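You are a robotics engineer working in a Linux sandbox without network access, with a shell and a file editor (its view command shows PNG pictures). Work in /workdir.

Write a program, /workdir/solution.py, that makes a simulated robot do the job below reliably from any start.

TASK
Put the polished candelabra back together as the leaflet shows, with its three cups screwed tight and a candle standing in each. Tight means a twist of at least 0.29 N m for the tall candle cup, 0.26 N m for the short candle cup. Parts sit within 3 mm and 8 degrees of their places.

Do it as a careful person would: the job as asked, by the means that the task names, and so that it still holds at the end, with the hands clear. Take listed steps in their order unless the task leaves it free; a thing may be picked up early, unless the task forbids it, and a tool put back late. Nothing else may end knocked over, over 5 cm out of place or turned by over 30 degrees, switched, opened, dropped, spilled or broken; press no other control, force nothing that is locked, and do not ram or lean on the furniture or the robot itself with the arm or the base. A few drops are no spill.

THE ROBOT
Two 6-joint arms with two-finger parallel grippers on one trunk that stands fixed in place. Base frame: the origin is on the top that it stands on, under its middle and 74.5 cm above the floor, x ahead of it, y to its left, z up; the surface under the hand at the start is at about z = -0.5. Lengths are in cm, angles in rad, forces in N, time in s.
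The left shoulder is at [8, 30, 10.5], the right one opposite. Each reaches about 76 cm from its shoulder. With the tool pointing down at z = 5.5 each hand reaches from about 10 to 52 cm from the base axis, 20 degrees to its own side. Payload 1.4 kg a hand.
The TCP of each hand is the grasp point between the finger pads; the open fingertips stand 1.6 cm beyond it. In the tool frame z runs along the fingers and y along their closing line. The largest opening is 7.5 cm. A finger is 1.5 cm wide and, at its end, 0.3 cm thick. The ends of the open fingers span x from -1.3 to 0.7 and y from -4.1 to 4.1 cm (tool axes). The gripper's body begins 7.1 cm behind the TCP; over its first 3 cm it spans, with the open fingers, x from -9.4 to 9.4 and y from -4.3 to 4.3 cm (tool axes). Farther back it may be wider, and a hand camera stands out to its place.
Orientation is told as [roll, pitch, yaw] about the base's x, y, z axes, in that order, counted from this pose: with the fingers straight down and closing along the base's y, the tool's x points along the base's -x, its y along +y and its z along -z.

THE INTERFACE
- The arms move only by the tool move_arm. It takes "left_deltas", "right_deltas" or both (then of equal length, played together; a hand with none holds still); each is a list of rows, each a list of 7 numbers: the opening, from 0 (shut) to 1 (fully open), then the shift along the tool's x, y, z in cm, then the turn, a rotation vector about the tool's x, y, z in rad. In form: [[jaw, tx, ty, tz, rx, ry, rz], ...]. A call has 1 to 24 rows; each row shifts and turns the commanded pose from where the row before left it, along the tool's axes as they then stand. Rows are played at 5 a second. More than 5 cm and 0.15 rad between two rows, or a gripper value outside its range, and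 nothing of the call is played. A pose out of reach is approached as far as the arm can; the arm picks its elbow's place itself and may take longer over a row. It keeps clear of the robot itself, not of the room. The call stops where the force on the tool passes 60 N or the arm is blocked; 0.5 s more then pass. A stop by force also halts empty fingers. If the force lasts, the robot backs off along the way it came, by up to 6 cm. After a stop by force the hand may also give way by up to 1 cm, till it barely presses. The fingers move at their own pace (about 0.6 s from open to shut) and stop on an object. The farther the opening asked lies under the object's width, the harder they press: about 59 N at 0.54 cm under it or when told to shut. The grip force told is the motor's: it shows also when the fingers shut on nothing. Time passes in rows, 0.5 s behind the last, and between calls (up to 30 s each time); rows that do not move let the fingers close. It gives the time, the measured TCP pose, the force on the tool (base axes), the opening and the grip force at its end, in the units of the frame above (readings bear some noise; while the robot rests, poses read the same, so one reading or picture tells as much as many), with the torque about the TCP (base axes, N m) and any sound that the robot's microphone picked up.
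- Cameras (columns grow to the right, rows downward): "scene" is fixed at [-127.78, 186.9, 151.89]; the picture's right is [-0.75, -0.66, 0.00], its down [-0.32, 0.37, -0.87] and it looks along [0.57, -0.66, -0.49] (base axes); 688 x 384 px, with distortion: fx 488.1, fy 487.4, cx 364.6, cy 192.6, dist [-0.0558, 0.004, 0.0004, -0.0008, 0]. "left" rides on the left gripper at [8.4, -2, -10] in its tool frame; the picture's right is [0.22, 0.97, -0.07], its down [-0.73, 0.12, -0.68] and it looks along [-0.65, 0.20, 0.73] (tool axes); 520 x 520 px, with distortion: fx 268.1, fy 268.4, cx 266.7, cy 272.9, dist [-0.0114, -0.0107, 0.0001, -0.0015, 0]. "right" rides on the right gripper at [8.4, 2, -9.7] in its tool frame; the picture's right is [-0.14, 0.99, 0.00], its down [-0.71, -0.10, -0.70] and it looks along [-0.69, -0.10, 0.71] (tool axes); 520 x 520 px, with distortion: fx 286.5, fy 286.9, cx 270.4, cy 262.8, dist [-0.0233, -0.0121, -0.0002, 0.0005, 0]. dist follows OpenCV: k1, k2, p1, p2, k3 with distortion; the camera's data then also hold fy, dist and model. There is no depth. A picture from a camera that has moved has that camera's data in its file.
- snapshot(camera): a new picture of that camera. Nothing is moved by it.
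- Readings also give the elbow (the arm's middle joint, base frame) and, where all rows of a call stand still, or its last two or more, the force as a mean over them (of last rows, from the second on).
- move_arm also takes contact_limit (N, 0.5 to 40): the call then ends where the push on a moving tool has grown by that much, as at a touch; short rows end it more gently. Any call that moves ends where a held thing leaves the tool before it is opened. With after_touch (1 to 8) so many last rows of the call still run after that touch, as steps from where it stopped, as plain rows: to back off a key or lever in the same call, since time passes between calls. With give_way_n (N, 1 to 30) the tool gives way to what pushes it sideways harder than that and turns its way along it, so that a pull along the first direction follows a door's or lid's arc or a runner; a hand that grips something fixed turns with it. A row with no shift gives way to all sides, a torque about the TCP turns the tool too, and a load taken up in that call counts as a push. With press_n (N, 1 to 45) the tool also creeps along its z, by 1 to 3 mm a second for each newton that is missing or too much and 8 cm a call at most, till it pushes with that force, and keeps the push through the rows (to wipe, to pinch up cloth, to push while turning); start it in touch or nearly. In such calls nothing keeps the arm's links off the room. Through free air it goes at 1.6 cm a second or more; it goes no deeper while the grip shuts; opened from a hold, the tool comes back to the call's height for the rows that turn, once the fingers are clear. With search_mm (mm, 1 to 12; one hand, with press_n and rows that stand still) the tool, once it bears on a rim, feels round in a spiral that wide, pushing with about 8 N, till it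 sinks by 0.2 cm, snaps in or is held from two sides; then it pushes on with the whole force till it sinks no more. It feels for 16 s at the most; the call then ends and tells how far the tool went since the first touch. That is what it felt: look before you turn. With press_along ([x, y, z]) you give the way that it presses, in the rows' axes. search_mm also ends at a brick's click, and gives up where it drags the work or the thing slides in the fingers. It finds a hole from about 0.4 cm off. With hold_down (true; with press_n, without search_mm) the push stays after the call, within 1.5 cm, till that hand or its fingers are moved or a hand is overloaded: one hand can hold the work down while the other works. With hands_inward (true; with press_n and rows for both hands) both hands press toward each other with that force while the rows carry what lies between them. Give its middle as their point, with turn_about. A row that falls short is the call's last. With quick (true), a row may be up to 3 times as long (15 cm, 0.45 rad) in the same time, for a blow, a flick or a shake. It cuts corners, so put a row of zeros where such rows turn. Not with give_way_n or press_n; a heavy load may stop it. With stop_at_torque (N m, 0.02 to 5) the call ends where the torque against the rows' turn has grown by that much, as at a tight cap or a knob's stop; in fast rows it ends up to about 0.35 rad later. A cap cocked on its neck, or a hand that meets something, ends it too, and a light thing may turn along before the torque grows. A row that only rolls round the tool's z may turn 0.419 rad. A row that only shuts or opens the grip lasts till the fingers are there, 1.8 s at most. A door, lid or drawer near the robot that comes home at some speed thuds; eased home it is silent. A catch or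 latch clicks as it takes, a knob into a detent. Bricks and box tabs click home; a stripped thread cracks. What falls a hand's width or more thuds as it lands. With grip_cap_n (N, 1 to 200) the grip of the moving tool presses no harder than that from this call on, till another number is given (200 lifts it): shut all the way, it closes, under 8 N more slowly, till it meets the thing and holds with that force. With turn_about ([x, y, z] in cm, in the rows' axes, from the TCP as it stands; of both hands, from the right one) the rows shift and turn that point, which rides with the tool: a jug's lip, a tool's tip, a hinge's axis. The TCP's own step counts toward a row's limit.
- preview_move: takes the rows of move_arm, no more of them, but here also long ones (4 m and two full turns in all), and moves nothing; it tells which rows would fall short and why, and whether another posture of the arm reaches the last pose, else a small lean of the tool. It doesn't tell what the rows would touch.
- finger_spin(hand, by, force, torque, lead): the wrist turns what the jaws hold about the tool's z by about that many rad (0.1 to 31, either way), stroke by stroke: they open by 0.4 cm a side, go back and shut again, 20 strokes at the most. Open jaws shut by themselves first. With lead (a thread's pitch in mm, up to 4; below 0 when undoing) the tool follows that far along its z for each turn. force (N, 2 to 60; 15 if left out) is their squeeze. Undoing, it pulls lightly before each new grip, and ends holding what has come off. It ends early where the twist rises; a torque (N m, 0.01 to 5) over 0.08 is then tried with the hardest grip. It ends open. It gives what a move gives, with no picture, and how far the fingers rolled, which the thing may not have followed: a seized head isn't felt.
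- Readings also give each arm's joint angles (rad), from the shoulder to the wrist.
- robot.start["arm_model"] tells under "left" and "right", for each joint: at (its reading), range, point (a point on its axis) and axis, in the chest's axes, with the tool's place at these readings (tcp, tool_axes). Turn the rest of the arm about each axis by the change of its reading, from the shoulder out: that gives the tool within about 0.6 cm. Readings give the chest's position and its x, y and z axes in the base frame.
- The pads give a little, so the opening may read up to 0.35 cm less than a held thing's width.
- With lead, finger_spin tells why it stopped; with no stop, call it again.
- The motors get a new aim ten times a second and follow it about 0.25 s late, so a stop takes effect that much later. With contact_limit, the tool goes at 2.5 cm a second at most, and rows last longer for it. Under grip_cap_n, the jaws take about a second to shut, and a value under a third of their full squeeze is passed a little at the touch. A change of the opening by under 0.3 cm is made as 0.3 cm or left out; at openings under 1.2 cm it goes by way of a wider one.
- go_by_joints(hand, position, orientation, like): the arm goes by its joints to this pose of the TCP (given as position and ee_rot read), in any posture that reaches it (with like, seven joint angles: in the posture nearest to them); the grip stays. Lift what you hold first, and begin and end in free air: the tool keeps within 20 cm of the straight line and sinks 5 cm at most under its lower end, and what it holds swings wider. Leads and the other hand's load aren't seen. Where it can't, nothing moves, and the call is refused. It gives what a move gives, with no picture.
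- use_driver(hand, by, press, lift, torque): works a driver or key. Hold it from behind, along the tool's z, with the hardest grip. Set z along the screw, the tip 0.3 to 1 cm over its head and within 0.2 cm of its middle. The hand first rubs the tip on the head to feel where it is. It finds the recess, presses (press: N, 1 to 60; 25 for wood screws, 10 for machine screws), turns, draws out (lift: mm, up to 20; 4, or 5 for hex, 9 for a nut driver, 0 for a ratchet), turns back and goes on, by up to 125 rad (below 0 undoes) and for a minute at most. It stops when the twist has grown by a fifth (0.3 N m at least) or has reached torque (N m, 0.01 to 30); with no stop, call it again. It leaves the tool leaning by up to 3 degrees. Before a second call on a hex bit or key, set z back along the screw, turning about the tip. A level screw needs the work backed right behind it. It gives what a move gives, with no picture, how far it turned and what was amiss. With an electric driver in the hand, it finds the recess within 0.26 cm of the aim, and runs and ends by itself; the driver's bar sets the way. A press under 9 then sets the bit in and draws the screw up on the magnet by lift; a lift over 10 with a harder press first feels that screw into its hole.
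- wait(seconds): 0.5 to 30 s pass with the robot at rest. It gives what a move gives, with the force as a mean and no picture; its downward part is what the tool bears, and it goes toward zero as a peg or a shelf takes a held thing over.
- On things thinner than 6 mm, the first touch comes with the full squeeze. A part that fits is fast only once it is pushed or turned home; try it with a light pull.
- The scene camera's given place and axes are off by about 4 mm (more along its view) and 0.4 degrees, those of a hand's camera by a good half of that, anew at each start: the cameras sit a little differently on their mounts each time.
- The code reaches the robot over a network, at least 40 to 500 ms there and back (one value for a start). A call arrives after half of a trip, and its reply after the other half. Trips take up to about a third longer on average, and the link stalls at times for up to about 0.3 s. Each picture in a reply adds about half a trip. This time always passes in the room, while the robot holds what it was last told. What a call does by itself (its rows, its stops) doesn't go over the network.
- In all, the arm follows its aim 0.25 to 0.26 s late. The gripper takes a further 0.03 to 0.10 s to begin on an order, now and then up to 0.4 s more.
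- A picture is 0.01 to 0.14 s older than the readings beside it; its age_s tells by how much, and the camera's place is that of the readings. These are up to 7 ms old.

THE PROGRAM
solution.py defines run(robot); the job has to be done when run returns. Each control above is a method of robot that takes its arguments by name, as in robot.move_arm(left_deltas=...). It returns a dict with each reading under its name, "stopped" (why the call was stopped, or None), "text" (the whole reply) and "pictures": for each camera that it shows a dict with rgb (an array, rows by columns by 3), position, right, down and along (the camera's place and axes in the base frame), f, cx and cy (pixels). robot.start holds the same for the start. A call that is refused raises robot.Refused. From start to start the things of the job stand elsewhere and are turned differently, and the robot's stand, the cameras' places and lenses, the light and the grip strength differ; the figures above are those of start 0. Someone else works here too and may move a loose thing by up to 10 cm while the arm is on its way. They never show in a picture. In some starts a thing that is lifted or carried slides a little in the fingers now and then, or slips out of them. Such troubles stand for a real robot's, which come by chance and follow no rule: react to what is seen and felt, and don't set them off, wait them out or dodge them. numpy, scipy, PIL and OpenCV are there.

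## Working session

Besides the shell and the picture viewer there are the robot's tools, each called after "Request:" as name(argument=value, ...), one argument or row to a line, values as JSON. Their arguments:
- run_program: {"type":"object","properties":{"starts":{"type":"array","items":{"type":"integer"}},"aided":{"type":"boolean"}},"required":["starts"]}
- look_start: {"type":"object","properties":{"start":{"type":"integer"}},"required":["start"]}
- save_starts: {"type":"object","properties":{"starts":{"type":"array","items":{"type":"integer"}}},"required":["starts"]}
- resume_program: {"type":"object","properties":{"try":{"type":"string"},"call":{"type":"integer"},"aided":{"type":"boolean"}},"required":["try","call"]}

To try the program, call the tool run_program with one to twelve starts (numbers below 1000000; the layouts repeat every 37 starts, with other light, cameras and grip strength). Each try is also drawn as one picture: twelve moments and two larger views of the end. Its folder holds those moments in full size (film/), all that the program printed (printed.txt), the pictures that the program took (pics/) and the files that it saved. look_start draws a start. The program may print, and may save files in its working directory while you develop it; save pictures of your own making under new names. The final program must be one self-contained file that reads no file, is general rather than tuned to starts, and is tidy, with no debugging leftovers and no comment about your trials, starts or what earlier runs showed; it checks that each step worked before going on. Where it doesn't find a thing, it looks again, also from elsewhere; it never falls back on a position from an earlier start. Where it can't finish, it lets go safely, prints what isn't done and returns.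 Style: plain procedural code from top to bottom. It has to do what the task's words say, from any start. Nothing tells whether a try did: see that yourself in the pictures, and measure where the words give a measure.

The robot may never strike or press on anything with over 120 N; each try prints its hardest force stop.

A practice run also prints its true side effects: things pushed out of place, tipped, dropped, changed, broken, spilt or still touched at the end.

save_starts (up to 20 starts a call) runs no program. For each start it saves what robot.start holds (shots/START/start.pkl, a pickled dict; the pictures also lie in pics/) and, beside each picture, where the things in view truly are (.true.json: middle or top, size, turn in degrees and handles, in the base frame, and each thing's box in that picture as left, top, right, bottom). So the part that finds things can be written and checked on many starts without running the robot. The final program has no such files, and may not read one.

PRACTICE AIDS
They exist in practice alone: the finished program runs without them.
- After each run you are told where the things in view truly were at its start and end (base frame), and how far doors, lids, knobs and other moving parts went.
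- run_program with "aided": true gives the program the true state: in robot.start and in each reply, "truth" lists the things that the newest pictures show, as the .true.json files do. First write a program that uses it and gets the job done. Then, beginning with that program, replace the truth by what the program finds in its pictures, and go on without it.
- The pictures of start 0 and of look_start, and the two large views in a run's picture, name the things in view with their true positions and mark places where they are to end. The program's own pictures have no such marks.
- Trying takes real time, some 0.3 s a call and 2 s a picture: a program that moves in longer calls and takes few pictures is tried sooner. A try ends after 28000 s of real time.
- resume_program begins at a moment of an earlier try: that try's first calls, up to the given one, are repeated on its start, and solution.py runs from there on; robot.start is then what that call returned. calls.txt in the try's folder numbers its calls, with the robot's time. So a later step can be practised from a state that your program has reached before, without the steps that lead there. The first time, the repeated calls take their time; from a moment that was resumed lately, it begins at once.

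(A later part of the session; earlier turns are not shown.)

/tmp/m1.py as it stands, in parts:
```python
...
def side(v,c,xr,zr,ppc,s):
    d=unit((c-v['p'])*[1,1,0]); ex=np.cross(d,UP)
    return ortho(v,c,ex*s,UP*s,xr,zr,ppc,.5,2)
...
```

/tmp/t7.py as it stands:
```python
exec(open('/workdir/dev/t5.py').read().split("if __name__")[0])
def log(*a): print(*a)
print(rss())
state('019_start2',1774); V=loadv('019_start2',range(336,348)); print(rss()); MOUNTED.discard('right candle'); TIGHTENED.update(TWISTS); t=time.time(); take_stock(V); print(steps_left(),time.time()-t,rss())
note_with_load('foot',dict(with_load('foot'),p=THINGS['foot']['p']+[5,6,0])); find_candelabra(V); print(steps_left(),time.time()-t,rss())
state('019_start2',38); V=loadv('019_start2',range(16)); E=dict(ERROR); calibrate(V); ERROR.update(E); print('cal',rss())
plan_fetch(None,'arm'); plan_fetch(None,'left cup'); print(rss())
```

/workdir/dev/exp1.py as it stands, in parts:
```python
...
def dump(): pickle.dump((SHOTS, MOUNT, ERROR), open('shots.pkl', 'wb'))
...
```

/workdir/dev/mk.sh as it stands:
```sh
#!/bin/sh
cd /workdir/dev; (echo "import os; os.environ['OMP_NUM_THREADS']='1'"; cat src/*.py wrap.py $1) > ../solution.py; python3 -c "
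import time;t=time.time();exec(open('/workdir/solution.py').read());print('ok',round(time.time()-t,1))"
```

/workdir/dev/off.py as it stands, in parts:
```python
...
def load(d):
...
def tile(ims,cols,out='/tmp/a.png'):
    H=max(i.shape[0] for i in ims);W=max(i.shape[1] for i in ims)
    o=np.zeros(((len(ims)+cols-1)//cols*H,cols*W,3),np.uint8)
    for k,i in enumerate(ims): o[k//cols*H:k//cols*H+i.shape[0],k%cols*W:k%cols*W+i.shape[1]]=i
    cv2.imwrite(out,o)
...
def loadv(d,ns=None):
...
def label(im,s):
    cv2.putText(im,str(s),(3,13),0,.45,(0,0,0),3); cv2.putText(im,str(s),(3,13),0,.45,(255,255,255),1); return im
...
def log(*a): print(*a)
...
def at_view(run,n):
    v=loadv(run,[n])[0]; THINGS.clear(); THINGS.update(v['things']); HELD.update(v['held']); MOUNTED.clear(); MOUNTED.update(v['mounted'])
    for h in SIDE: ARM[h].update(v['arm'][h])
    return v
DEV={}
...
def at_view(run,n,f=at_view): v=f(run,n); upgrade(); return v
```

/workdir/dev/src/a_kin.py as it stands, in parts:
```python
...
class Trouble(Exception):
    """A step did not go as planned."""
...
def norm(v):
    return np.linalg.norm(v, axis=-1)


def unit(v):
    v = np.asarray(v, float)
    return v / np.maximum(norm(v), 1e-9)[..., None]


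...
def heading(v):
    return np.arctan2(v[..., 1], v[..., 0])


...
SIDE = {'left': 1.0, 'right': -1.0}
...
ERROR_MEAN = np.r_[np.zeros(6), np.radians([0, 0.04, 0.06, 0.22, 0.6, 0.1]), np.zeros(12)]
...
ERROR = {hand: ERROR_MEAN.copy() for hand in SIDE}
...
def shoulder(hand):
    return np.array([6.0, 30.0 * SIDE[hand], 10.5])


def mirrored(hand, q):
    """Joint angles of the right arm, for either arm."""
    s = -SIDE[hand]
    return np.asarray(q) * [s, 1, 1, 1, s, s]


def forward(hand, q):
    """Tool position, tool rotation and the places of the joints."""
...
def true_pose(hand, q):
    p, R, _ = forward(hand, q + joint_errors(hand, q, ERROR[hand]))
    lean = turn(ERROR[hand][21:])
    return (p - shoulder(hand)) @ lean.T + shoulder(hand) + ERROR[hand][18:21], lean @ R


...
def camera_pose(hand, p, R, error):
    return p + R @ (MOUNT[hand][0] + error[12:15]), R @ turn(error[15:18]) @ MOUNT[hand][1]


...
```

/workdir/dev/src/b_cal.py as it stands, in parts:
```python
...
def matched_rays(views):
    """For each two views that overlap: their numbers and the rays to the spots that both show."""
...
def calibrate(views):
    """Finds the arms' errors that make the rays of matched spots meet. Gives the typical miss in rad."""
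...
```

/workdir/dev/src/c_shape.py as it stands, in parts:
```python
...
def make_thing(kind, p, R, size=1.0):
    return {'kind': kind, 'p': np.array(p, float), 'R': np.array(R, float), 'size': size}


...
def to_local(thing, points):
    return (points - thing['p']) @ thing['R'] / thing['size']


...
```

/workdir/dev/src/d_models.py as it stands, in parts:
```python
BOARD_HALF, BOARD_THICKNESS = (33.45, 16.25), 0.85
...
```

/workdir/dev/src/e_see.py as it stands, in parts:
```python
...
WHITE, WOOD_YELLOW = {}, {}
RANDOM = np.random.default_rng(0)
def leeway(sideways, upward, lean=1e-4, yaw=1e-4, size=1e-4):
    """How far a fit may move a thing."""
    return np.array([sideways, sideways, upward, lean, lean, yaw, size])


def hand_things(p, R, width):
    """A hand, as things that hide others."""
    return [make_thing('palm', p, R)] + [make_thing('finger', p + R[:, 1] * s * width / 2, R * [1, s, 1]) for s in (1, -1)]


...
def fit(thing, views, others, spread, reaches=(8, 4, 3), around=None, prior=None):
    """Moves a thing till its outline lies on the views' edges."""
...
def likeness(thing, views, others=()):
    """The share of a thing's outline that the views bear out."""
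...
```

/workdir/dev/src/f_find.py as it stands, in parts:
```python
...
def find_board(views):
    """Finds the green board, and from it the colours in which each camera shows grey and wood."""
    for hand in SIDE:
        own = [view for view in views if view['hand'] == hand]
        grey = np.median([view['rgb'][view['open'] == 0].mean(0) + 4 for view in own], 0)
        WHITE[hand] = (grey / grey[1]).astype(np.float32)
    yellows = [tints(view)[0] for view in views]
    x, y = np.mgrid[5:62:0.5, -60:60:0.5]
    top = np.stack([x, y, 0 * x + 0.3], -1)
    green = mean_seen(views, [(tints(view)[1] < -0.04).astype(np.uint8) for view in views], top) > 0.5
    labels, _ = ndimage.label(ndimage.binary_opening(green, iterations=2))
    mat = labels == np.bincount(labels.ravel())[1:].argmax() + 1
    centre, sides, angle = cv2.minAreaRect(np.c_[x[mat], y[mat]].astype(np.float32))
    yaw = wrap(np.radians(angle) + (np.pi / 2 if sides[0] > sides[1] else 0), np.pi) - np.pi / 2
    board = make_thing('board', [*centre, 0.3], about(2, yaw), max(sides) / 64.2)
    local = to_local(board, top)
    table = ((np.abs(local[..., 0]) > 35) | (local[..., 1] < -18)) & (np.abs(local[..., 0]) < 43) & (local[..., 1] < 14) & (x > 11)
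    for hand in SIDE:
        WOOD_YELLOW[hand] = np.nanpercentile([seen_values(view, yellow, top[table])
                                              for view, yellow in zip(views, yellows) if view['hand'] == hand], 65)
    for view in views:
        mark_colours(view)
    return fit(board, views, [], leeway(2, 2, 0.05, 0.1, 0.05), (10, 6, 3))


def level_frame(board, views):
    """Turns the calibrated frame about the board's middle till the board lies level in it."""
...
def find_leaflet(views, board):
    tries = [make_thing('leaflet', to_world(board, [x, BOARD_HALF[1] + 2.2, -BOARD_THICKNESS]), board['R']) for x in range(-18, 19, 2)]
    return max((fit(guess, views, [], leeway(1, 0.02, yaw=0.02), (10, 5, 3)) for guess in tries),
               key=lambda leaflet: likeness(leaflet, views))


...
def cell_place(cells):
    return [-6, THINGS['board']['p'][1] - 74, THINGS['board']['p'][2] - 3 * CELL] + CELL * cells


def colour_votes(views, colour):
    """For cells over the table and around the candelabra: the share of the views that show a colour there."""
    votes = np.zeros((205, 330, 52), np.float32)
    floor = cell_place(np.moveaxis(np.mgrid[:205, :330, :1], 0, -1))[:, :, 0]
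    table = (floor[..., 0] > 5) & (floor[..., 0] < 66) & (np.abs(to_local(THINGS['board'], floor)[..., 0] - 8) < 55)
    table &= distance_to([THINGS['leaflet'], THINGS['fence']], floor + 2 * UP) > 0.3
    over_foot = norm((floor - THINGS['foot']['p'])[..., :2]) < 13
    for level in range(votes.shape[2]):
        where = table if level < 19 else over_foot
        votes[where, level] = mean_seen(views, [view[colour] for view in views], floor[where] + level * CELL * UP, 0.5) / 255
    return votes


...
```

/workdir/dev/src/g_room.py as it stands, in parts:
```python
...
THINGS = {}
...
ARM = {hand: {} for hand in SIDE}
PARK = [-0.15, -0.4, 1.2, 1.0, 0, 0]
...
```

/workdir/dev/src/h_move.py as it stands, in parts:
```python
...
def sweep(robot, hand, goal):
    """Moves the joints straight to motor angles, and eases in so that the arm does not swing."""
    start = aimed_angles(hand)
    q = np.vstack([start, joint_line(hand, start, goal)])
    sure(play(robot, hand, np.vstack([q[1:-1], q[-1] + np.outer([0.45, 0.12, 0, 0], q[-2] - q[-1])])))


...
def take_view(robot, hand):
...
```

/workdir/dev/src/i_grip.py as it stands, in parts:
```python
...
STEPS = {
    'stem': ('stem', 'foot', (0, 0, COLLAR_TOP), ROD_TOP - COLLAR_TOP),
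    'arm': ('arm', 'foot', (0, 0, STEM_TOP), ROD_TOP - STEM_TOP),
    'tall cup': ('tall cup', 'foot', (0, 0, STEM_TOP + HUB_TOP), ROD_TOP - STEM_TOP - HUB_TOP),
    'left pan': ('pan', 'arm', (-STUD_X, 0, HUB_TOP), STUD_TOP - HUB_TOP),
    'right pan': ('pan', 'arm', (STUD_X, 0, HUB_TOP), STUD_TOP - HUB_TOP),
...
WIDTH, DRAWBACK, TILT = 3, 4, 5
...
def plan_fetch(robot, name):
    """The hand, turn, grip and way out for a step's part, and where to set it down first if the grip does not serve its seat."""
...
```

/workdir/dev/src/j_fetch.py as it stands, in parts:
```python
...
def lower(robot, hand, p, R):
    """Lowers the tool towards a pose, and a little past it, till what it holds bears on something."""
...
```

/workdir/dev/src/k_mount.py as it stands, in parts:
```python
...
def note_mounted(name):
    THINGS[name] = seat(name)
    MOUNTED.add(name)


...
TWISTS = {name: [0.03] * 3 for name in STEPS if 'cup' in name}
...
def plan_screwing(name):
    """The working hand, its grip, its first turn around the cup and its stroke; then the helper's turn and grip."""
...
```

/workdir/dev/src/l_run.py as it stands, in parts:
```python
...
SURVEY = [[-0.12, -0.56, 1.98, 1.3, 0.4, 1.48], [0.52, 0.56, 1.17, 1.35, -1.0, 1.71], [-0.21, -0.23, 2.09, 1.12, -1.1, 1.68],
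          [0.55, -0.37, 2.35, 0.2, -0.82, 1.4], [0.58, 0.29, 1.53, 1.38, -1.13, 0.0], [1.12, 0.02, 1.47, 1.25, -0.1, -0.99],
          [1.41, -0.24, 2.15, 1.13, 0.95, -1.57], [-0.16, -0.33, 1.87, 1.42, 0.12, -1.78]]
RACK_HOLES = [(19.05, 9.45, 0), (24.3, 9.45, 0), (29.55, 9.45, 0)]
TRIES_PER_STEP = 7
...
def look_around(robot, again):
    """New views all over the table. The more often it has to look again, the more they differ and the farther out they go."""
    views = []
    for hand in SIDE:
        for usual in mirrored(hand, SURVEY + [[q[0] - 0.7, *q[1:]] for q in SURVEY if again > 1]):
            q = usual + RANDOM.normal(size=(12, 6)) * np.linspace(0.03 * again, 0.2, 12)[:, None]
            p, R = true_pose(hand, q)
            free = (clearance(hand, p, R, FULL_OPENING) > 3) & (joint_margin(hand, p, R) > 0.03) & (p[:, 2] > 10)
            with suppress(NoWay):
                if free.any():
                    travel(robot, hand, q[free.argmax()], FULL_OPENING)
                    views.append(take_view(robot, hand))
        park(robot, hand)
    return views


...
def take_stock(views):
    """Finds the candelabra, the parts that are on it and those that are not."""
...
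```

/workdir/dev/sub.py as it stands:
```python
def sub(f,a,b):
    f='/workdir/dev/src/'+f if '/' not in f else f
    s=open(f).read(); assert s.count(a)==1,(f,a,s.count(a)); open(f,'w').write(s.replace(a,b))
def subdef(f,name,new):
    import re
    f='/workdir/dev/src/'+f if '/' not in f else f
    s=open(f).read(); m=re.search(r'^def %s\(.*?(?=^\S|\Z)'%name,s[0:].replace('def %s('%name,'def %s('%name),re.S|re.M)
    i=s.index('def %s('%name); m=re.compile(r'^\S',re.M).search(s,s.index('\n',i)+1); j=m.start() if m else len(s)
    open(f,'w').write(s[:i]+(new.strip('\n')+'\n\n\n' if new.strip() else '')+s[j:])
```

```bash
cd /workdir; cat > /tmp/l.py <<'E'
import json,glob,numpy as np
for s in sorted(map(int,[d.split('/')[-1] for d in glob.glob('shots/*')])):
    T={}
    for f in glob.glob('shots/%d/pics/*.true.json'%s):
        j=json.load(open(f))
        j=j if isinstance(j,list) else j.get('things',j)
        for t in j: T[t['name'],tuple(t.get('centre',t.get('top',[0])))]=t
    b=[t for t in T.values() if t['name']=='green project board']
    c=json.load(open('shots/%d/pics/000_scene.json'%s))
    print(s,[(t['centre'],t['yaw']) for t in b],'cam',np.round(c['position']), [(t['name'][:10],np.round(t['centre'][:2]).tolist()) for t in T.values() if 'shirt' in t['name'].lower()])
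E
python3 /tmp/l.py; python3 -c "
import json
j=json.load(open('/workdir/shots/17/pics/000_scene.true.json'))
for t in (j if isinstance(j,list) else j['things']): print(t)"
```

```text
0 [([32.9, 3.3, 1.1], -93.0)] cam [-128.  187.  152.] [('yellow t-s', [20.0, -54.0])]
1 [([33.9, -0.5, 1.1], -85.0)] cam [-22.  35.  86.] [('yellow t-s', [29.0, -59.0])]
2 [([32.5, 11.2, 1.1], -82.0)] cam [-53.  72. 156.] [('yellow t-s', [31.0, -48.0])]
3 [([34.7, 1.8, 1.2], -99.0)] cam [-29. 122. 114.] [('yellow t-s', [16.0, -54.0])]
4 [([35.5, 8.7, 1.0], -92.0)] cam [ -5. -40.  94.] [('yellow t-s', [24.0, -49.0])]
5 [([35.5, -7.1, 1.1], -91.0)] cam [-68. 140. 145.] [('yellow t-s', [24.0, -65.0])]
6 [([33.2, 0.4, 1.3], -82.0)] cam [-12.   4. 137.] [('yellow t-s', [32.0, -58.0])]
7 [([32.5, -4.3, 0.7], -85.0)] cam [-6.  6. 99.] [('yellow t-s', [28.0, -63.0])]
8 [([36.3, -3.9, 1.0], -85.0)] cam [-63.  85. 120.] [('yellow t-s', [31.0, -63.0])]
9 [([36.0, 2.3, 0.7], -96.0)] cam [  5.   0. 104.] [('yellow t-s', [20.0, -54.0])]
10 [([33.6, -0.5, 0.7], -83.0)] cam [-42. 117. 101.] [('yellow t-s', [30.0, -59.0])]
11 [([32.5, 5.2, 1.2], -93.0)] cam [ -1.  -5. 104.] [('yellow t-s', [20.0, -52.0])]
12 [([35.2, 0.3, 1.3], -81.0)] cam [-37.  49. 117.] [('yellow t-s', [35.0, -59.0])]
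13 [([34.7, 9.9, 1.4], -85.0)] cam [ -1.  -9. 107.] [('yellow t-s', [30.0, -49.0])]
14 [([35.5, 2.1, 1.4], -81.0)] cam [-30.  61.  43.] [('yellow t-s', [35.0, -57.0])]
15 [([36.1, 0.3, 1.1], -97.0)] cam [ -2.  23. 129.] [('yellow t-s', [20.0, -56.0])]
16 [([33.0, -4.2, 1.5], -92.0)] cam [  8.  19. 101.] [('yellow t-s', [21.0, -62.0])]
17 [([33.2, 33.9, 1.6], -89.0)] cam [-24. -54.  71.] [('yellow t-s', [25.0, -24.0])]
18 [([32.7, 1.1, 0.6], -94.0)] cam [  7.   5. 100.] [('yellow t-s', [19.0, -56.0])]
19 [([35.0, -3.5, 1.4], -90.0)] cam [-27.  71. 103.] [('yellow t-s', [25.0, -62.0])]
20 [([35.7, -4.2, 0.8], -103.0)] cam [-5. 57. 74.] [('yellow t-s', [13.0, -58.0])]
21 [([30.5, 1.8, 0.6], -85.0)] cam [-32.  74. 148.] [('yellow t-s', [26.0, -57.0])]
22 [([37.7, -3.2, 1.2], -82.0)] cam [-10.  41.  82.] [('yellow t-s', [36.0, -62.0])]
23 [([36.1, -10.0, 0.8], -79.0)] cam [-32.  37.  68.] [('yellow t-s', [37.0, -69.0])]
24 [([36.5, -1.0, 1.5], -98.0)] cam [-13.  87.  93.] [('yellow t-s', [19.0, -57.0])]
25 [([34.2, 0.9, 0.7], -88.0)] cam [-49.  75. 133.] [('yellow t-s', [27.0, -57.0])]
26 [([34.4, -1.0, 1.4], -83.0)] cam [-70. 101.  94.] [('yellow t-s', [32.0, -60.0])]
37 [([32.9, 3.3, 1.1], -93.0)] cam [ -3.   4. 105.] [('yellow t-s', [20.0, -54.0])]
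41 [([35.5, 8.7, 1.0], -92.0)] cam [-13. -35.  93.] [('yellow t-s', [24.0, -49.0])]
48 [([32.5, 5.2, 1.2], -93.0)] cam [ -4.  -5. 103.] [('yellow t-s', [20.0, -52.0])]
54 [([33.2, 33.9, 1.6], -89.0)] cam [-19. -54.  75.] [('yellow t-s', [25.0, -24.0])]
85 [([32.5, 5.2, 1.2], -93.0)] cam [ -2.  -7. 104.] [('yellow t-s', [20.0, -52.0])]
91 [([33.2, 33.9, 1.6], -89.0)] cam [-19. -47.  83.] [('yellow t-s', [25.0, -24.0])]
128 [([33.2, 33.9, 1.6], -89.0)] cam [ -3. -52.  87.] [('yellow t-s', [25.0, -24.0])]
165 [([33.2, 33.9, 1.6], -89.0)] cam [-36. -44.  71.] [('yellow t-s', [25.0, -24.0])]
{'name': 'turned stem', 'centre': [21.1, 41.8, 3.8], 'size': [3.8, 3.6, 5.9], 'yaw': -173.0, 'tilt': 0, 'foot_top_z': [0.9, 6.8], 'box': [204, 202, 219, 228]}
{'name': 'scrolled arm', 'centre': [39.6, 56.5, 2.1], 'size': [20.4, 5.2, 2.8], 'yaw': 50.0, 'tilt': 0, 'foot_top_z': [0.7, 3.5], 'box': [231, 160, 250, 197]}
{'name': 'short striped candle', 'centre': [43.5, 14.3, 6.8], 'size': [2.1, 2.1, 11.9], 'yaw': 158.0, 'tilt': 0, 'foot_top_z': [0.9, 12.7], 'box': [342, 191, 352, 229]}
{'name': 'drip pan', 'centre': [32.8, 44.5, 1.5], 'size': [5.1, 5.1, 1.2], 'yaw': -91.0, 'tilt': 0, 'foot_top_z': [0.9, 2.1], 'box': [235, 195, 254, 207]}
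{'name': 'short striped candle', 'centre': [43.7, 8.9, 6.8], 'size': [2.1, 2.1, 11.9], 'yaw': 59.0, 'tilt': 0, 'foot_top_z': [0.9, 12.7], 'box': [358, 200, 367, 238]}
{'name': 'drip pan', 'centre': [31.0, 22.3, 1.5], 'size': [5.1, 5.1, 1.2], 'yaw': -11.0, 'tilt': 0, 'foot_top_z': [0.9, 2.1], 'box': [278, 230, 299, 246]}
{'name': 'short striped candle', 'centre': [43.8, 3.5, 6.8], 'size': [2.1, 2.1, 11.9], 'yaw': 6.0, 'tilt': 0, 'foot_top_z': [0.9, 12.7], 'box': [375, 209, 385, 247]}
{'name': 'tall candle cup', 'centre': [5.5, 11.9, 2.7], 'size': [4.9, 4.7, 5.3], 'yaw': 160.0, 'tilt': 0, 'foot_top_z': [0.0, 5.3], 'box': [210, 293, 234, 317]}
{'name': 'short candle cup', 'centre': [19.2, 52.5, 2.3], 'size': [3.2, 3.0, 4.0], 'yaw': -165.0, 'tilt': 78, 'foot_top_z': [0.4, 4.2], 'box': [182, 199, 194, 214]}
{'name': 'short candle cup', 'centre': [18.5, 27.5, 2.3], 'size': [3.2, 3.0, 4.0], 'yaw': 66.0, 'tilt': 78, 'foot_top_z': [0.4, 4.2], 'box': [224, 239, 244, 255]}
{'name': 'yellow t-shirt', 'centre': [24.7, -24.4, 2.2], 'corners': [[25.3, -33.9, 1.6], [35.3, -21.0, 1.0], [18.9, -12.9, 0.5], [13.7, -26.4, 1.5]], 'top_z': 6.5, 'own_corners': [[19.8, -26.8, 0.3], [25.1, -23.8, 0.2], [28.2, -30.5, 0.1], [20.1, -13.0, 0.1]], 'lies_open': 0.22, 'neck': [29.2, -20.8, 0.2], 'box': [354, 319, 476, 391]}
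{'name': 'candelabra foot', 'centre': [33.2, 33.9, 6.7], 'size': [11.1, 11.1, 11.6], 'yaw': -89.0, 'tilt': 0, 'foot_top_z': [0.9, 12.4], 'box': [239, 180, 297, 235]}
{'name': 'green project board', 'centre': [33.2, 33.9, 1.6], 'size': [69.2, 33.6, 3.3], 'yaw': -89.0, 'tilt': 0, 'foot_top_z': [0.0, 3.3], 'box': [150, 158, 407, 322]}
```

```bash
cd /workdir; cat > /tmp/m.py <<'E'
import cv2,numpy as np
R=[]
for s in (17,54,23):
    ims=[cv2.imread('shots/%d/pics/000_%s.png'%(s,c)) for c in ('scene','left','right')]
    ims=[cv2.resize(i,(int(i.shape[1]*360/i.shape[0]),360)) for i in ims]
    r=np.hstack(ims); R.append(r)
W=max(r.shape[1] for r in R)
cv2.imwrite('/tmp/a.png',np.vstack([np.pad(r,((0,0),(0,W-r.shape[1]),(0,0))) for r in R]))
E
python3 /tmp/m.py; python3 -c "
import pickle,numpy as np
for s in (17,54,91,23,2,13,22,21):
    d=pickle.load(open('/workdir/shots/%d/start.pkl'%s,'rb')); print(s,d['left_position'],d['right_position'],d['left_ee_rot'])"
```

```text
17 [15.78, 53.9, 12.44] [39.75, -29.79, 13.1] [0.004, 0.005, 0.005]
54 [15.79, 53.87, 12.45] [39.74, -29.77, 13.11] [0.003, 0.005, 0.005]
91 [15.79, 53.88, 12.46] [39.74, -29.76, 13.13] [0.003, 0.005, 0.005]
23 [39.6, 29.66, 13.19] [17.47, -53.28, 13.14] [-0.007, 0.005, 0.004]
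2 [39.93, 29.7, 11.9] [39.86, -29.67, 13.12] [-0.007, -0.007, 0.003]
13 [39.65, 29.72, 13.21] [39.85, -29.75, 13.11] [-0.005, 0.005, 0.003]
22 [39.95, 29.66, 12.48] [39.87, -29.75, 13.09] [-0.007, -0.007, 0.003]
21 [39.69, 29.7, 13.35] [39.73, -29.68, 13.21] [-0.005, 0.002, 0.004]
```

View /tmp/a.png

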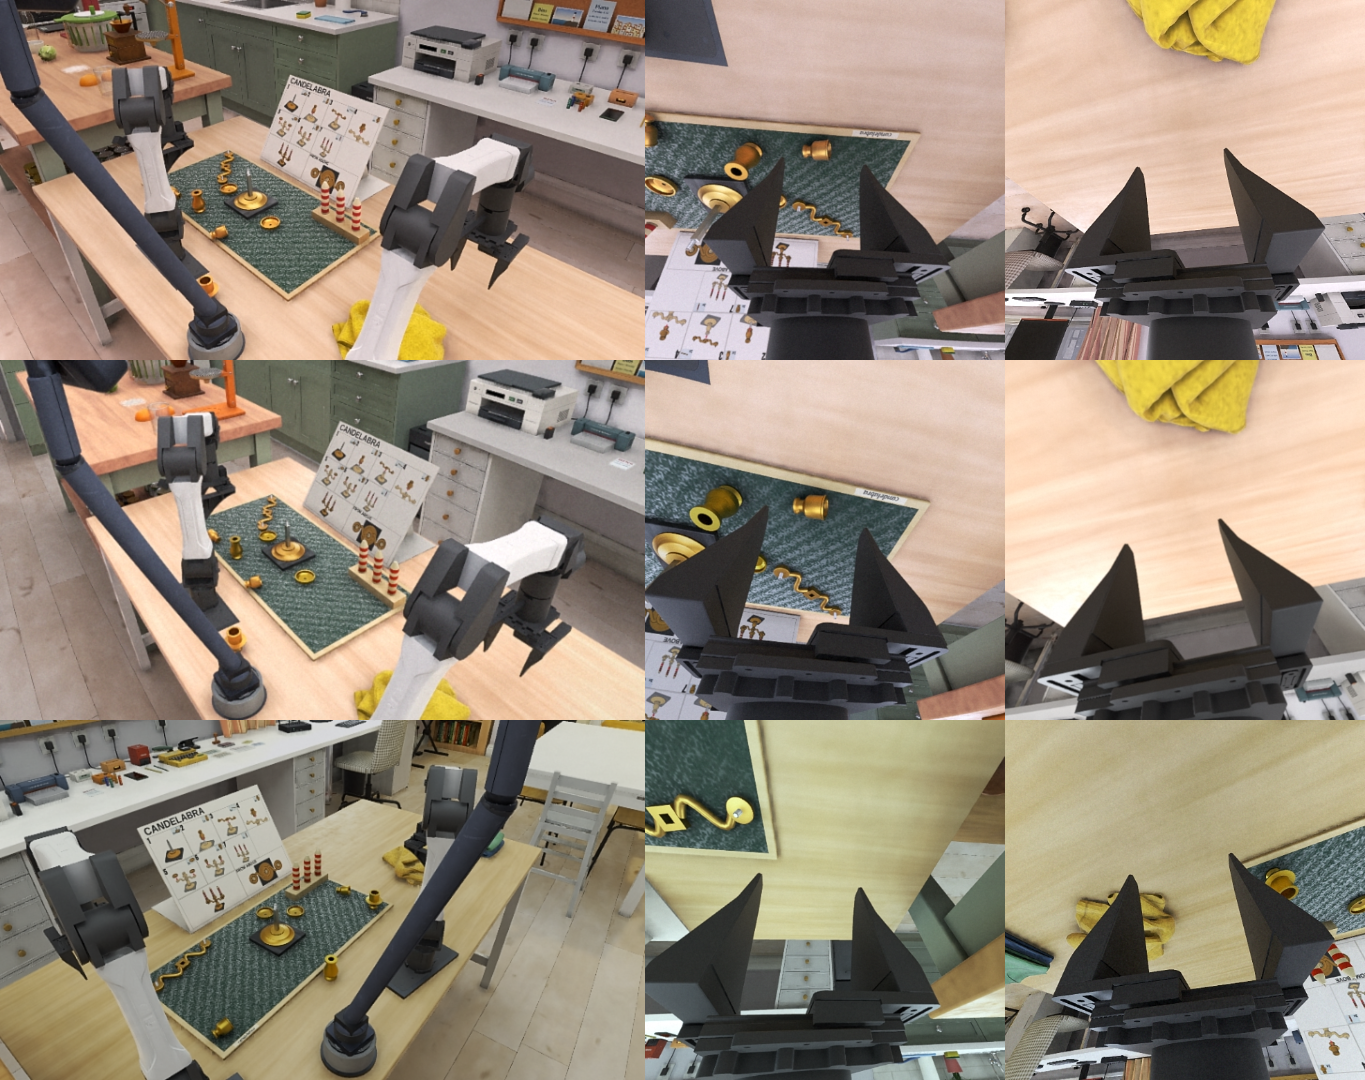

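```bash
cd /workdir/dev; head -c 1500 ../runs/027_start17/log.txt; cat > /tmp/s.py <<'E'
exec(open('/workdir/dev/off.py').read())
V=loadv('027_start17',range(16))
tile([label(cv2.resize(v['rgb'][:,:,::-1],(200,200)),v['n']) for v in V],8)
for q in SURVEY:
    p,R,_=forward('right',q); c,A=camera_pose('right',p,R,ERROR_MEAN); d=A@unit([0,-.35,1]); print(p,R[:,2],'cam',c,'sees',c-d*c[2]/d[2])
print(np.degrees(ERROR['left'][:6]),np.degrees(ERROR['right'][:6]),ERROR['left'][18:21],ERROR['right'][18:21])
P=matched_rays(V); print([(i,j,len(a)) for i,j,a,b in P])
print(forward('right',PARK)[0])
E
OMP_NUM_THREADS=1 python3 /tmp/s.py
```

```text
[38 77s c12] board [32.62 30.86  0.9 ] 0.9552443118661782 [array([ 5.18, 30.39,  0.7 ]), array([  6.35, -30.52,   0.34])]
[38 77s c14]    foot [-0.12  1.69  0.  ] [0.  0.  2.6] 0.39 yaw 2.6
[38 77s c17]    foot [-0.15  0.08  0.01] [-0.  -0.  -1.2] 0.56 yaw 2.2
[38 77s c90] STOCK ['foot anyhow 0.55', 'arm resting 0.80', 'candle anyhow 0.71', 'pan anyhow 0.69', 'stem anyhow 0.64', 'pan anyhow 0.60', 'tall cup anyhow 0.57']
[38 77s c90] found stem [18.04 56.63  3.  ] [-0.02  0.98 -0.22]
[38 77s c90] found arm [38.95 56.2   2.48] [ 0.   -0.02  1.  ]
[38 77s c90] found tall cup [18.42 26.28  3.29] [-0.52  0.76 -0.38]
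[38 77s c90] found left pan [32.36 44.44  1.81] [ 0.   -0.01  1.  ]
[38 77s c90] found right pan [30.55 22.13  1.73] [ 0.   -0.01  1.  ]
[38 77s c90] found left candle [43.31 13.99  5.94] [0.07 0.01 1.  ]
[38 77s c90] TROUBLE survey not all parts were found 
[72 173s c91]    foot [ 0.01 -0.13  0.01] [ 0. -0. -0.] 0.53 yaw 2.1
[72 173s c157] STOCK ['arm resting 0.77', 'stem anyhow 0.75', 'pan anyhow 0.70', 'pan anyhow 0.63', 'candle anyhow 0.62', 'short cup anyhow 0.57', 'short cup anyhow 0.58', 'tall cup anyhow 0.50']
[72 173s c157] found stem [18.66 54.44  3.05] [ 0.22 -0.97 -0.04]
[72 173s c157] found arm [39.09 56.66  2.23] [-0.01 -0.02  1.  ]
[72 173s c157] found tall cup [18.55 26.24  3.34] [-0.62  0.69 -0.37]
[72 173s c157] found left pan [44.   64.67  0.66] [-0.   -0.01  1.  ]
[72 173s c157] found right pan [30.53 22.14  1.74] [ 0.   -0.01  1.  ]
[72 173s c157][ 26.49 -34.93  20.04] [ 0.33 -0.43 -0.84] cam [ 26.5  -23.92  25.72] sees [ 31.67 -52.3    0.  ]
[34.81  5.33 22.25] [-0.39  0.75 -0.54] cam [38.71  2.93 33.76] sees [22.75 21.76  0.  ]
[ 32.42 -18.45  24.15] [ 0.26  0.86 -0.45] cam [ 32.21 -23.62  35.4 ] sees [37.47  6.67  0.  ]
[23.39 -1.61 21.35] [ 0.09  0.92 -0.39] cam [15.88 -8.06 28.79] sees [36.93 29.62  0.  ]
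[22.46 -1.23 21.36] [-0.52  0.74 -0.43] cam [ 20.6  -11.81  27.53] sees [13.01 34.09  0.  ]
[22.5  -0.5  21.53] [ 0.08  0.39 -0.92] cam [ 24.39 -11.19  27.5 ] sees [22.7  16.53  0.  ]
[ 25.43 -10.67  20.23] [ 0.81 -0.07 -0.58] cam [ 21.72 -13.15  31.78] sees [42.98 -9.17  0.  ]
[ 27.58 -39.83  19.39] [ 0.16 -0.15 -0.98] cam [ 24.46 -46.13  29.58] sees [ 32.  -38.5   0. ]
[ 0.32  0.57  0.36  1.35 -0.37  1.34] [ 0.69  0.76  0.43 -2.82  0.92 -2.44] [ 0.96 -0.85  1.52] [-0.28 -0.29  0.75]
[(2, 1, 23), (4, 2, 28), (4, 3, 48), (5, 1, 17), (5, 2, 62), (5, 3, 22), (5, 4, 81), (6, 0, 79), (6, 2, 55), (6, 3, 27), (6, 4, 26), (6, 5, 18), (7, 0, 16), (7, 2, 19), (7, 6, 53), (8, 4, 22), (9, 1, 36), (10, 9, 29), (11, 0, 17), (11, 7, 16), (12, 0, 19), (12, 10, 23), (12, 11, 80), (13, 0, 16), (13, 10, 38), (13, 11, 76), (13, 12, 148), (14, 6, 37), (14, 7, 35), (14, 9, 17), (14, 10, 44), (14, 11, 43), (14, 12, 25), (14, 13, 49)]
[ 33.21 -34.11  46.45]
```

View /tmp/a.png

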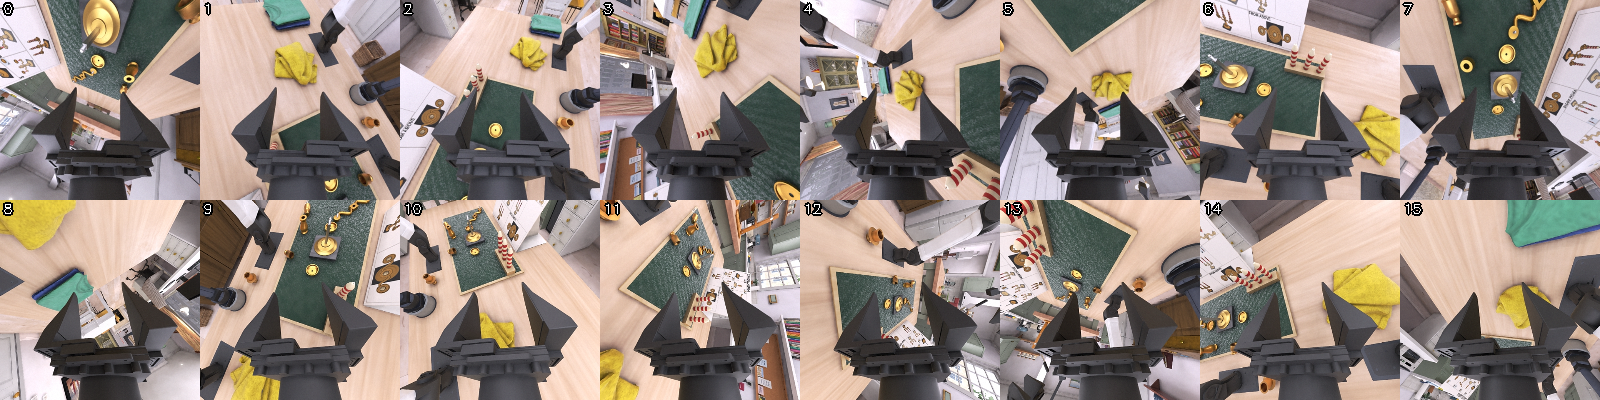

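```bash
cd /workdir/dev; cat sub.py; cat t7.py; cat t5.py; cat ev lg
```

```text
def sub(f,a,b):
    f='/workdir/dev/src/'+f if '/' not in f else f
    s=open(f).read(); assert s.count(a)==1,(f,a,s.count(a)); open(f,'w').write(s.replace(a,b))
def subdef(f,name,new):
    import re
    f='/workdir/dev/src/'+f if '/' not in f else f
    s=open(f).read(); m=re.search(r'^def %s\(.*?(?=^\S|\Z)'%name,s[0:].replace('def %s('%name,'def %s('%name),re.S|re.M)
    i=s.index('def %s('%name); m=re.compile(r'^\S',re.M).search(s,s.index('\n',i)+1); j=m.start() if m else len(s)
    open(f,'w').write(s[:i]+(new.strip('\n')+'\n\n\n' if new.strip() else '')+s[j:])
import sys
exec(open('/workdir/dev/off.py').read())
cv2.setNumThreads(1)
L=[]; log=lambda *a:L.append(a)
DEV['no resting']=int(os.environ.get('NR',0)); ims=[]
for a in sys.argv[2:]:
    r,*cs=a.split(':')
    for c,ns in stocks(r).items():
        if cs and str(c) not in cs: continue
        V,T=load_stock(r,ns); L.clear(); t0=time.process_time(); was=set(MOUNTED); TIGHTENED.clear()
        try: take_stock(V)
        except Trouble as e: print(r,c,e); continue
        o=[]
        for t in T:
            k=min([k for k in STEPS if k in THINGS and STEPS[k][0]==t['kind']],key=lambda k:norm(middle_of(THINGS[k])-t['c']),default=None)
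            if t['kind']=='foot': continue
            e,l=(norm(middle_of(THINGS[k])-t['c']),np.degrees(angle_between(THINGS[k]['R'][:,2],UP))-t['tilt']) if k else (99,0)
            if e>.95 or abs(l)>9:
                o.append('!! %s %s t%d e%.1f l%d'%(t['kind'],t['c'],t['tilt'],e,l))
                ims+=[label(overlay(v,all_but(),t['c'],4.5 if t['kind']!='candle' else 7,240),'%s %d %s'%(r[9:],c,t['kind'])) for v in (nearest_views(V,t['c'])*5)[:5]]
        how=[x for l in L if l[0]=='STOCK' for x in l[1]]
        print(r[9:],c,len(V),'%.0fs'%(time.process_time()-t0),[h for h in how if 'anyhow' in h or float(h[-4:])<.7],[l[1:3] for l in L if l[0]=='seat' and float(l[2])<.65],was^MOUNTED or '',*o,flush=True)
if ims: tile(ims[:30],5,sys.argv[1])
print(rss())
exec(open('/workdir/dev/off.py').read())
DEV={}
def log(*a): pass
def is_allowed(*a): return True
def setup(d):
    V,b,T=loadall(d); THINGS.clear()
    f='/workdir/data/%s/found.pkl'%d
    cand=[make_thing('candle',to_world(b,[x,9.45,0]),b['R'],b['size']) for x in (19.05,24.3,29.55)]
    if not os.path.exists(f): pickle.dump(find_things(V,['stem','arm','tall cup','pan','pan','short cup','short cup'],b,[b,dict(b,kind='foot')]+cand),open(f,'wb'))
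    C=sorted(pickle.load(open(f,'rb'))+cand,key=lambda t:-t['p'][1])
    THINGS.update(board=b,room=dict(b,kind='room'),foot=dict(b,kind='foot'),mast=make_thing('mast',[0,0,b['p'][2]-.85],np.eye(3)))
    for h in SIDE:
        column = make_thing('column', [*shoulder(h)[:2], b['p'][2]-.85], np.eye(3)); pl=fit(dict(column,kind='plate'),V,[column],leeway(.5,.1,yaw=.01),(8,5,3))
        THINGS.update({h+' plate':pl,h+' column':dict(pl,kind='column')})
    for n,s in STEPS.items():
        k=[c['kind'] for c in C].index(s[0]); THINGS[n]=C.pop(k)
    for h in SIDE:
        q=mirrored(h,PARK); p,R=true_pose(h,q); ARM[h].update(q=q,p=p,R=R,width=7.5,claims=[])
    return V,T
if __name__=='__main__' and sys.argv[0].endswith('t5.py'):
  for d in sys.argv[1:]:
    V,T=setup(d); o=[]; t0=time.process_time()
    for n in STEPS:
        try:
            h,a,t,s=plan_fetch(None,n); r=DEV['rating']; o.append('%s %s %s %.1f%s'%(n[:1]+n.split()[-1][:3],h[0],'%.1f'%t[4]+('' if t[0]==WAISTS[STEPS[n][0]][0][0] else 'E' if t[5] else 'F'),r,' via%.0f'%np.degrees(np.arccos(s['R'][2,2])) if s else ''))
        except Trouble as e: o.append(n+' !!!')
        THINGS[n]=seat(n)
    print(d,' | '.join(o),'%.0fs'%(time.process_time()-t0),[round(t['foot_top_z'][0]-[u for u in T if u['kind']=='foot'][0]['foot_top_z'][0],1) for t in T if t['kind']=='candle'][:1],flush=True)
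#!/bin/sh
for r in /workdir/runs/$1*; do echo == $(basename $r); grep -E "TROUBLE|DROP|END|CRASH|SAID|suppressed|nudge|Error${2:+|$2}" $r/log.txt | sed 's/ [0-9]*s c[0-9]*\]//; s/^\[//; s/  */ /g; s/\[ /[/g; s/ \]/]/g; s/; the commanded pose.*//; s/\b0\.\([0-9]\)/.\1/g; s/array//g' | cut -c1-${3:-150} | uniq -f1; done
#!/bin/sh
awk -F'[[ ]' -v a=$2 -v b=$3 '$2+0>=a && $2+0<=b' /workdir/runs/$1/log.txt | grep -Ev "${4:-xxxx}" | sed 's/ [0-9]*s c[0-9]*\]//; s/^\[//; s/  */ /g; s/\[ /[/g; s/ \]/]/g; s/; the commanded pose.*//; s/\b0\.\([0-9]\)/.\1/g' | cut -c1-${5:-190} | uniq -f1
```

```bash
cd /workdir/dev; cp -r src /tmp/src027; cat > /tmp/e.py <<'E'
exec(open('/workdir/dev/sub.py').read())
sub('f_find.py',"np.mgrid[5:62:0.5, -60:60:0.5]","np.mgrid[5:62:0.5, -80:90:0.5]")
sub('f_find.py',"return [-6, THINGS","return [-14, THINGS")
sub('f_find.py','''    votes = np.zeros((205, 330, 52), np.float32)
    floor = cell_place(np.moveaxis(np.mgrid[:205, :330, :1], 0, -1))[:, :, 0]
    table = (floor[..., 0] > 5) & (floor[..., 0] < 66) & (np.abs(to_local(THINGS['board'], floor)[..., 0] - 8) < 55)
''','''    votes = np.zeros((225, 330, 52), np.float32)
    floor = cell_place(np.moveaxis(np.mgrid[:225, :330, :1], 0, -1))[:, :, 0]
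    table = (floor[..., 0] > -3) & (floor[..., 0] < 66) & (np.abs(to_local(THINGS['board'], floor)[..., :2] - [8, 0]) < [55, 37]).all(-1)
''')
subdef('l_run.py','survey','''
def map_room(views):
    """Calibrates the arms, and finds the board, the leaflet and the robot's own stand."""
    if calibrate(views) > 0.003:
        raise Trouble('the pictures do not fit together')
    board = find_board(views)
    level_frame(board, views)
    for hand, arm in ARM.items():
        arm['p'], arm['R'] = true_pose(hand, arm['q'])
    for view in views:
        view['hands'] = hand_things(*view['tool'], view['width'])
    table = board['p'][2] - BOARD_THICKNESS
    THINGS.update(board=board, ground=dict(board, kind='ground'), fence=dict(board, kind='fence', size=1.0),
                  foot=dict(board, kind='foot'), leaflet=find_leaflet(views, board), mast=make_thing('mast', [0, 0, table], np.eye(3)))
    for hand in SIDE:
        column = make_thing('column', [*shoulder(hand)[:2], table], np.eye(3))
        plate = fit(dict(column, kind='plate'), views, [column], leeway(0.5, 0.1, yaw=0.01), (8, 5, 3))
        THINGS.update({hand + ' plate': plate, hand + ' column': dict(plate, kind='column')})
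    log('board', board['p'], board['size'], [THINGS[h + ' plate']['p'] for h in SIDE])  #dev


def survey(robot):
    """The first views all over the table, with more of them if the board lies far to one side."""
    views = []
    for hand in SIDE:
        sweep(robot, hand, np.array([ARM[hand]['q'][0], 0.2, 1.25, 1.3, 0, 0]))
        sweep(robot, hand, mirrored(hand, PARK))
    for hand in SIDE:
        for q in SURVEY:
            sweep(robot, hand, mirrored(hand, q))
            views.append(take_view(robot, hand))
        sweep(robot, hand, mirrored(hand, PARK))
    map_room(views)
    if norm(THINGS['board']['p'] - SURVEY_MIDDLE) > 13:
        views += look_around(robot, 0)
        map_room(views)
    return views
''')
sub('l_run.py','''        for usual in mirrored(hand, SURVEY + [[q[0] - 0.7, *q[1:]] for q in SURVEY if again > 1]):
            q = usual + RANDOM.normal(size=(12, 6)) * np.linspace(0.03 * again, 0.2, 12)[:, None]
''','''        poses = mirrored(hand, SURVEY + [[q[0] - 0.7, *q[1:]] for q in SURVEY if again > 1])
        poses[:, 0] += heading(THINGS['board']['p'] - shoulder(hand)) - heading(SURVEY_MIDDLE - shoulder(hand))
        for usual in poses:
            q = usual + RANDOM.normal(size=(12, 6)) * np.linspace(0.03 * again, 0.2, 12)[:, None]
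''')
sub('l_run.py','RACK_HOLES =','SURVEY_MIDDLE = np.array([34.0, 0, 0])\nRACK_HOLES =')
E
python3 /tmp/e.py; cat > t10.py <<'E'
# map_room + take_stock + plans from the survey views of runs
exec(open('/workdir/dev/off.py').read())
cv2.setNumThreads(1)
L=[]; log=lambda *a:L.append(a)
def is_allowed(*a): return True
def plans():
    o=[]
    for n in STEPS:
        if n not in THINGS: o.append(n+' missing')
        elif (pl:=plan_fetch(None,n)):
            h,a,t,w,s=pl; o.append('%s %s %.1f %.1f%s'%(n[:1]+n.split()[-1][:3],h[0],t[TILT],DEV['rating'],' via%s'%s['p'][:2].round() if s else ''))
        else: o.append(n+' !!!')
        note_mounted(n)
        if n in TWISTS:
            try: s=plan_screwing(n); o.append('SCREW %s t%.1f span %.1f hold %.1f'%(s[0][0],s[1][TILT],s[3],s[5][TILT]))
            except Trouble as e: o.append('SCREW !!!')
    return ' | '.join(o)
if sys.argv[0].endswith('t10.py'):
  for r in sys.argv[1:]:
    V=loadv(r,range(int(os.environ.get('N',16)))); at_view(r,15); THINGS.clear(); L.clear(); t0=time.process_time()
    for h in SIDE: ARM[h].update(q=mirrored(h,PARK),width=7.5,claims=[])
    map_room(V); T={t['name']:t for v in V for t in v['truth'] or []}; b=THINGS['board']; tb=T.get('green project board')
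    print(r,b['p'],'%.3f'%b['size'],'%.1f'%np.degrees(heading(b['R'][:,0])),tb and (tb['centre'],tb['size'][0]/66.9,tb['yaw']),'%.2f'%likeness(b,V),WOOD_YELLOW,flush=True)
    if os.environ.get('P'):
        take_stock(V); print([l[1] for l in L if l[0]=='STOCK'],[l[1:3] for l in L if l[0]=='found']); pickle.dump((THINGS,ERROR,ARM),open('/tmp/%s.pkl'%r,'wb')); print(plans())
E
P=1 OMP_NUM_THREADS=1 python3 t10.py 027_start17
```

```text
027_start17 [32.65 33.87  0.75] 1.036 -88.3 ([33.2, 33.9, 1.6], 1.0343796711509716, -89.0) 0.86 {'left': np.float32(0.09279765), 'right': np.float32(0.09789679)}
[['candle likely 0.80', 'candle likely 0.80', 'candle likely 0.75', 'arm resting 0.83', 'tall cup resting 0.95', 'stem resting 0.89', 'short cup resting 0.92', 'short cup resting 0.85', 'pan resting 0.80', 'pan resting 0.80']] [('stem', array([20.52, 41.32,  4.05])), ('arm', array([38.93, 56.52,  2.33])), ('tall cup', array([ 5.12, 11.65,  2.47])), ('left pan', array([32.07, 44.05,  1.6 ])), ('right pan', array([30.46, 22.09,  1.49])), ('left cup', array([18.53, 51.89,  2.54])), ('right cup', array([18.  , 27.12,  2.39])), ('left candle', array([43.03, 14.31,  6.71])), ('middle candle', array([43.14,  8.84,  6.78])), ('right candle', array([43.24,  3.42,  6.74]))]
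sste l 0.6 -0.9 | aarm l 0.2 -4.2 | tcup l 0.6 -0.1 | SCREW l t0.8 span 1.7 hold 1.3 | lpan l -0.4 -2.0 via[23.  7.] | rpan l -0.4 -1.6 via[29. 17.] | lcup l 1.1 -1.4 | SCREW l t0.7 span 2.3 hold 1.1 | rcup r 1.0 -3.9 | SCREW r t1.1 span 1.4 hold 1.4 | lcan l 0.6 -0.0 | mcan l 0.6 -0.0 | rcan l 0.6 -0.0
```

```bash
cd /workdir/dev; export OMP_NUM_THREADS=1; (python3 t10.py 021_start{0,1,2,3,4,5,6,7,8,9} | sed 's/np.float32//g' | cut -c1-170) > /tmp/o1 & (python3 t10.py 021_start{10,11} 022_start{12,13,14} 027_start{15,16,18,19,20} | sed 's/np.float32//g'| cut -c1-170) > /tmp/o2; wait; cat /tmp/o1 /tmp/o2 | sed -E 's/([0-9]\.[0-9]{3})[0-9]+/\1/g'
```

```text
021_start0 [32.43  3.02  0.45] 0.985 -92.2 ([32.9, 3.3, 1.1], 0.983, -93.0) 0.81 {'left': (0.308), 'right': (0.328)}
021_start1 [33.37 -0.68  0.31] 1.017 -84.6 ([33.9, -0.5, 1.1], 1.017, -85.0) 0.89 {'left': (0.170), 'right': (0.197)}
021_start2 [31.88 11.23  0.5 ] 1.036 -81.6 ([32.5, 11.2, 1.1], 1.031, -82.0) 0.85 {'left': (0.216), 'right': (0.229)}
021_start3 [33.98  2.03  0.67] 1.022 -99.4 ([34.7, 1.8, 1.2], 1.020, -99.0) 0.81 {'left': (0.184), 'right': (0.207)}
021_start4 [34.97  9.01  0.27] 0.980 -92.2 ([35.5, 8.7, 1.0], 0.979, -92.0) 0.84 {'left': (0.337), 'right': (0.272)}
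021_start5 [35.11 -6.96  0.3 ] 1.002 -91.5 ([35.5, -7.1, 1.1], 1.0, -91.0) 0.86 {'left': (0.323), 'right': (0.328)}
021_start6 [32.47  0.35  0.72] 1.035 -81.2 ([33.2, 0.4, 1.3], 1.026, -82.0) 0.82 {'left': (0.391), 'right': (0.379)}
021_start7 [32.3  -4.72 -0.07] 1.030 -84.3 ([32.5, -4.3, 0.7], 1.028, -85.0) 0.85 {'left': (0.270), 'right': (0.245)}
021_start8 [35.93 -4.    0.11] 1.007 -85.6 ([36.3, -3.9, 1.0], 1.005, -85.0) 0.86 {'left': (0.208), 'right': (0.204)}
021_start9 [35.52  1.95  0.05] 0.970 -95.8 ([36.0, 2.3, 0.7], 0.965, -96.0) 0.84 {'left': (0.187), 'right': (0.175)}
021_start10 [33.51 -0.61 -0.23] 1.004 -83.1 ([33.6, -0.5, 0.7], 1.001, -83.0) 0.86 {'left': (0.238), 'right': (0.266)}
021_start11 [31.84  5.36  0.75] 1.035 -93.2 ([32.5, 5.2, 1.2], 1.032, -93.0) 0.86 {'left': (0.202), 'right': (0.273)}
022_start12 [35.41  0.21  0.25] 1.025 -80.1 ([35.2, 0.3, 1.3], 1.022, -81.0) 0.81 {'left': (0.213), 'right': (0.221)}
022_start13 [34.77  9.95  0.61] 0.978 -84.9 ([34.7, 9.9, 1.4], 0.976, -85.0) 0.83 {'left': (0.240), 'right': (0.168)}
022_start14 [34.92  2.41  0.62] 1.026 -80.6 ([35.5, 2.1, 1.4], 1.014, -81.0) 0.84 {'left': (0.187), 'right': (0.225)}
027_start15 [35.82  0.31  0.19] 1.012 -96.7 ([36.1, 0.3, 1.1], 1.011, -97.0) 0.84 {'left': (0.226), 'right': (0.244)}
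027_start16 [32.77 -4.21  0.6 ] 0.988 -91.6 ([33.0, -4.2, 1.5], 0.986, -92.0) 0.86 {'left': (0.198), 'right': (0.208)}
027_start18 [32.7   0.73 -0.22] 0.984 -93.4 ([32.7, 1.1, 0.6], 0.982, -94.0) 0.86 {'left': (0.358), 'right': (0.381)}
027_start19 [34.72 -3.76  0.65] 1.004 -90.1 ([35.0, -3.5, 1.4], 1.004, -90.0) 0.85 {'left': (0.186), 'right': (0.168)}
027_start20 [35.74 -4.47 -0.29] 0.978 -103.1 ([35.7, -4.2, 0.8], 0.973, -103.0) 0.83 {'left': (0.200), 'right': (0.219)}
```

```bash
cd /workdir/dev; cat > /tmp/e.py <<'E'
exec(open('/workdir/dev/sub.py').read())
sub('f_find.py','''    return fit(board, views, [], leeway(2, 2, 0.05, 0.1, 0.05), (10, 6, 3))
''','''    board = fit(board, views, [], leeway(2, 2, 0.05, 0.1, 0.05), (10, 6, 3))
    if likeness(board, views) < 0.6:
        raise Trouble('the board is not to be seen')
    return board
''')
E
python3 /tmp/e.py; cat > leaf.py <<'E'
import cv2,numpy as np,json,sys
ims=[]
for s in sys.argv[1:]:
    d='/workdir/shots/%s/pics/000_scene'%s
    c=json.load(open(d+'.json')); j=json.load(open(d+'.true.json')); j=j if isinstance(j,list) else j['things']
    b=[t for t in j if t['name']=='green project board'][0]; a=np.radians(b['yaw']); R=np.array([[np.cos(a),-np.sin(a),0],[np.sin(a),np.cos(a),0],[0,0,1]])
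    v,u=np.mgrid[1.03:-.03:200j,-23:23:300j]
    P=np.stack([u,18.4+15*v,.45+26.2*v],-1)@R.T+[*b['centre'][:2],b['foot_top_z'][0]]
    X=(P-c['position'])@np.c_[c['right'],c['down'],c['along']]
    uv=cv2.projectPoints(X.reshape(-1,3),np.zeros(3),np.zeros(3),np.array([[c['f'],0,c['cx']],[0,c['fy'],c['cy']],[0,0,1]]),np.array(c['dist'],float))[0].reshape(200,300,2).astype('f4')
    im=cv2.remap(cv2.imread(d+'.png'),uv,None,cv2.INTER_CUBIC); cv2.putText(im,s,(250,20),0,.6,(0,0,255),2); ims.append(im)
ims+=[0*im]*(-len(ims)%5)
cv2.imwrite('/tmp/a.png',np.vstack([np.hstack(ims[k:k+5]) for k in range(0,len(ims),5)]))
E
python3 leaf.py $(seq 12 26); ./mk.sh main.py
```

```text
ok 0.3
```

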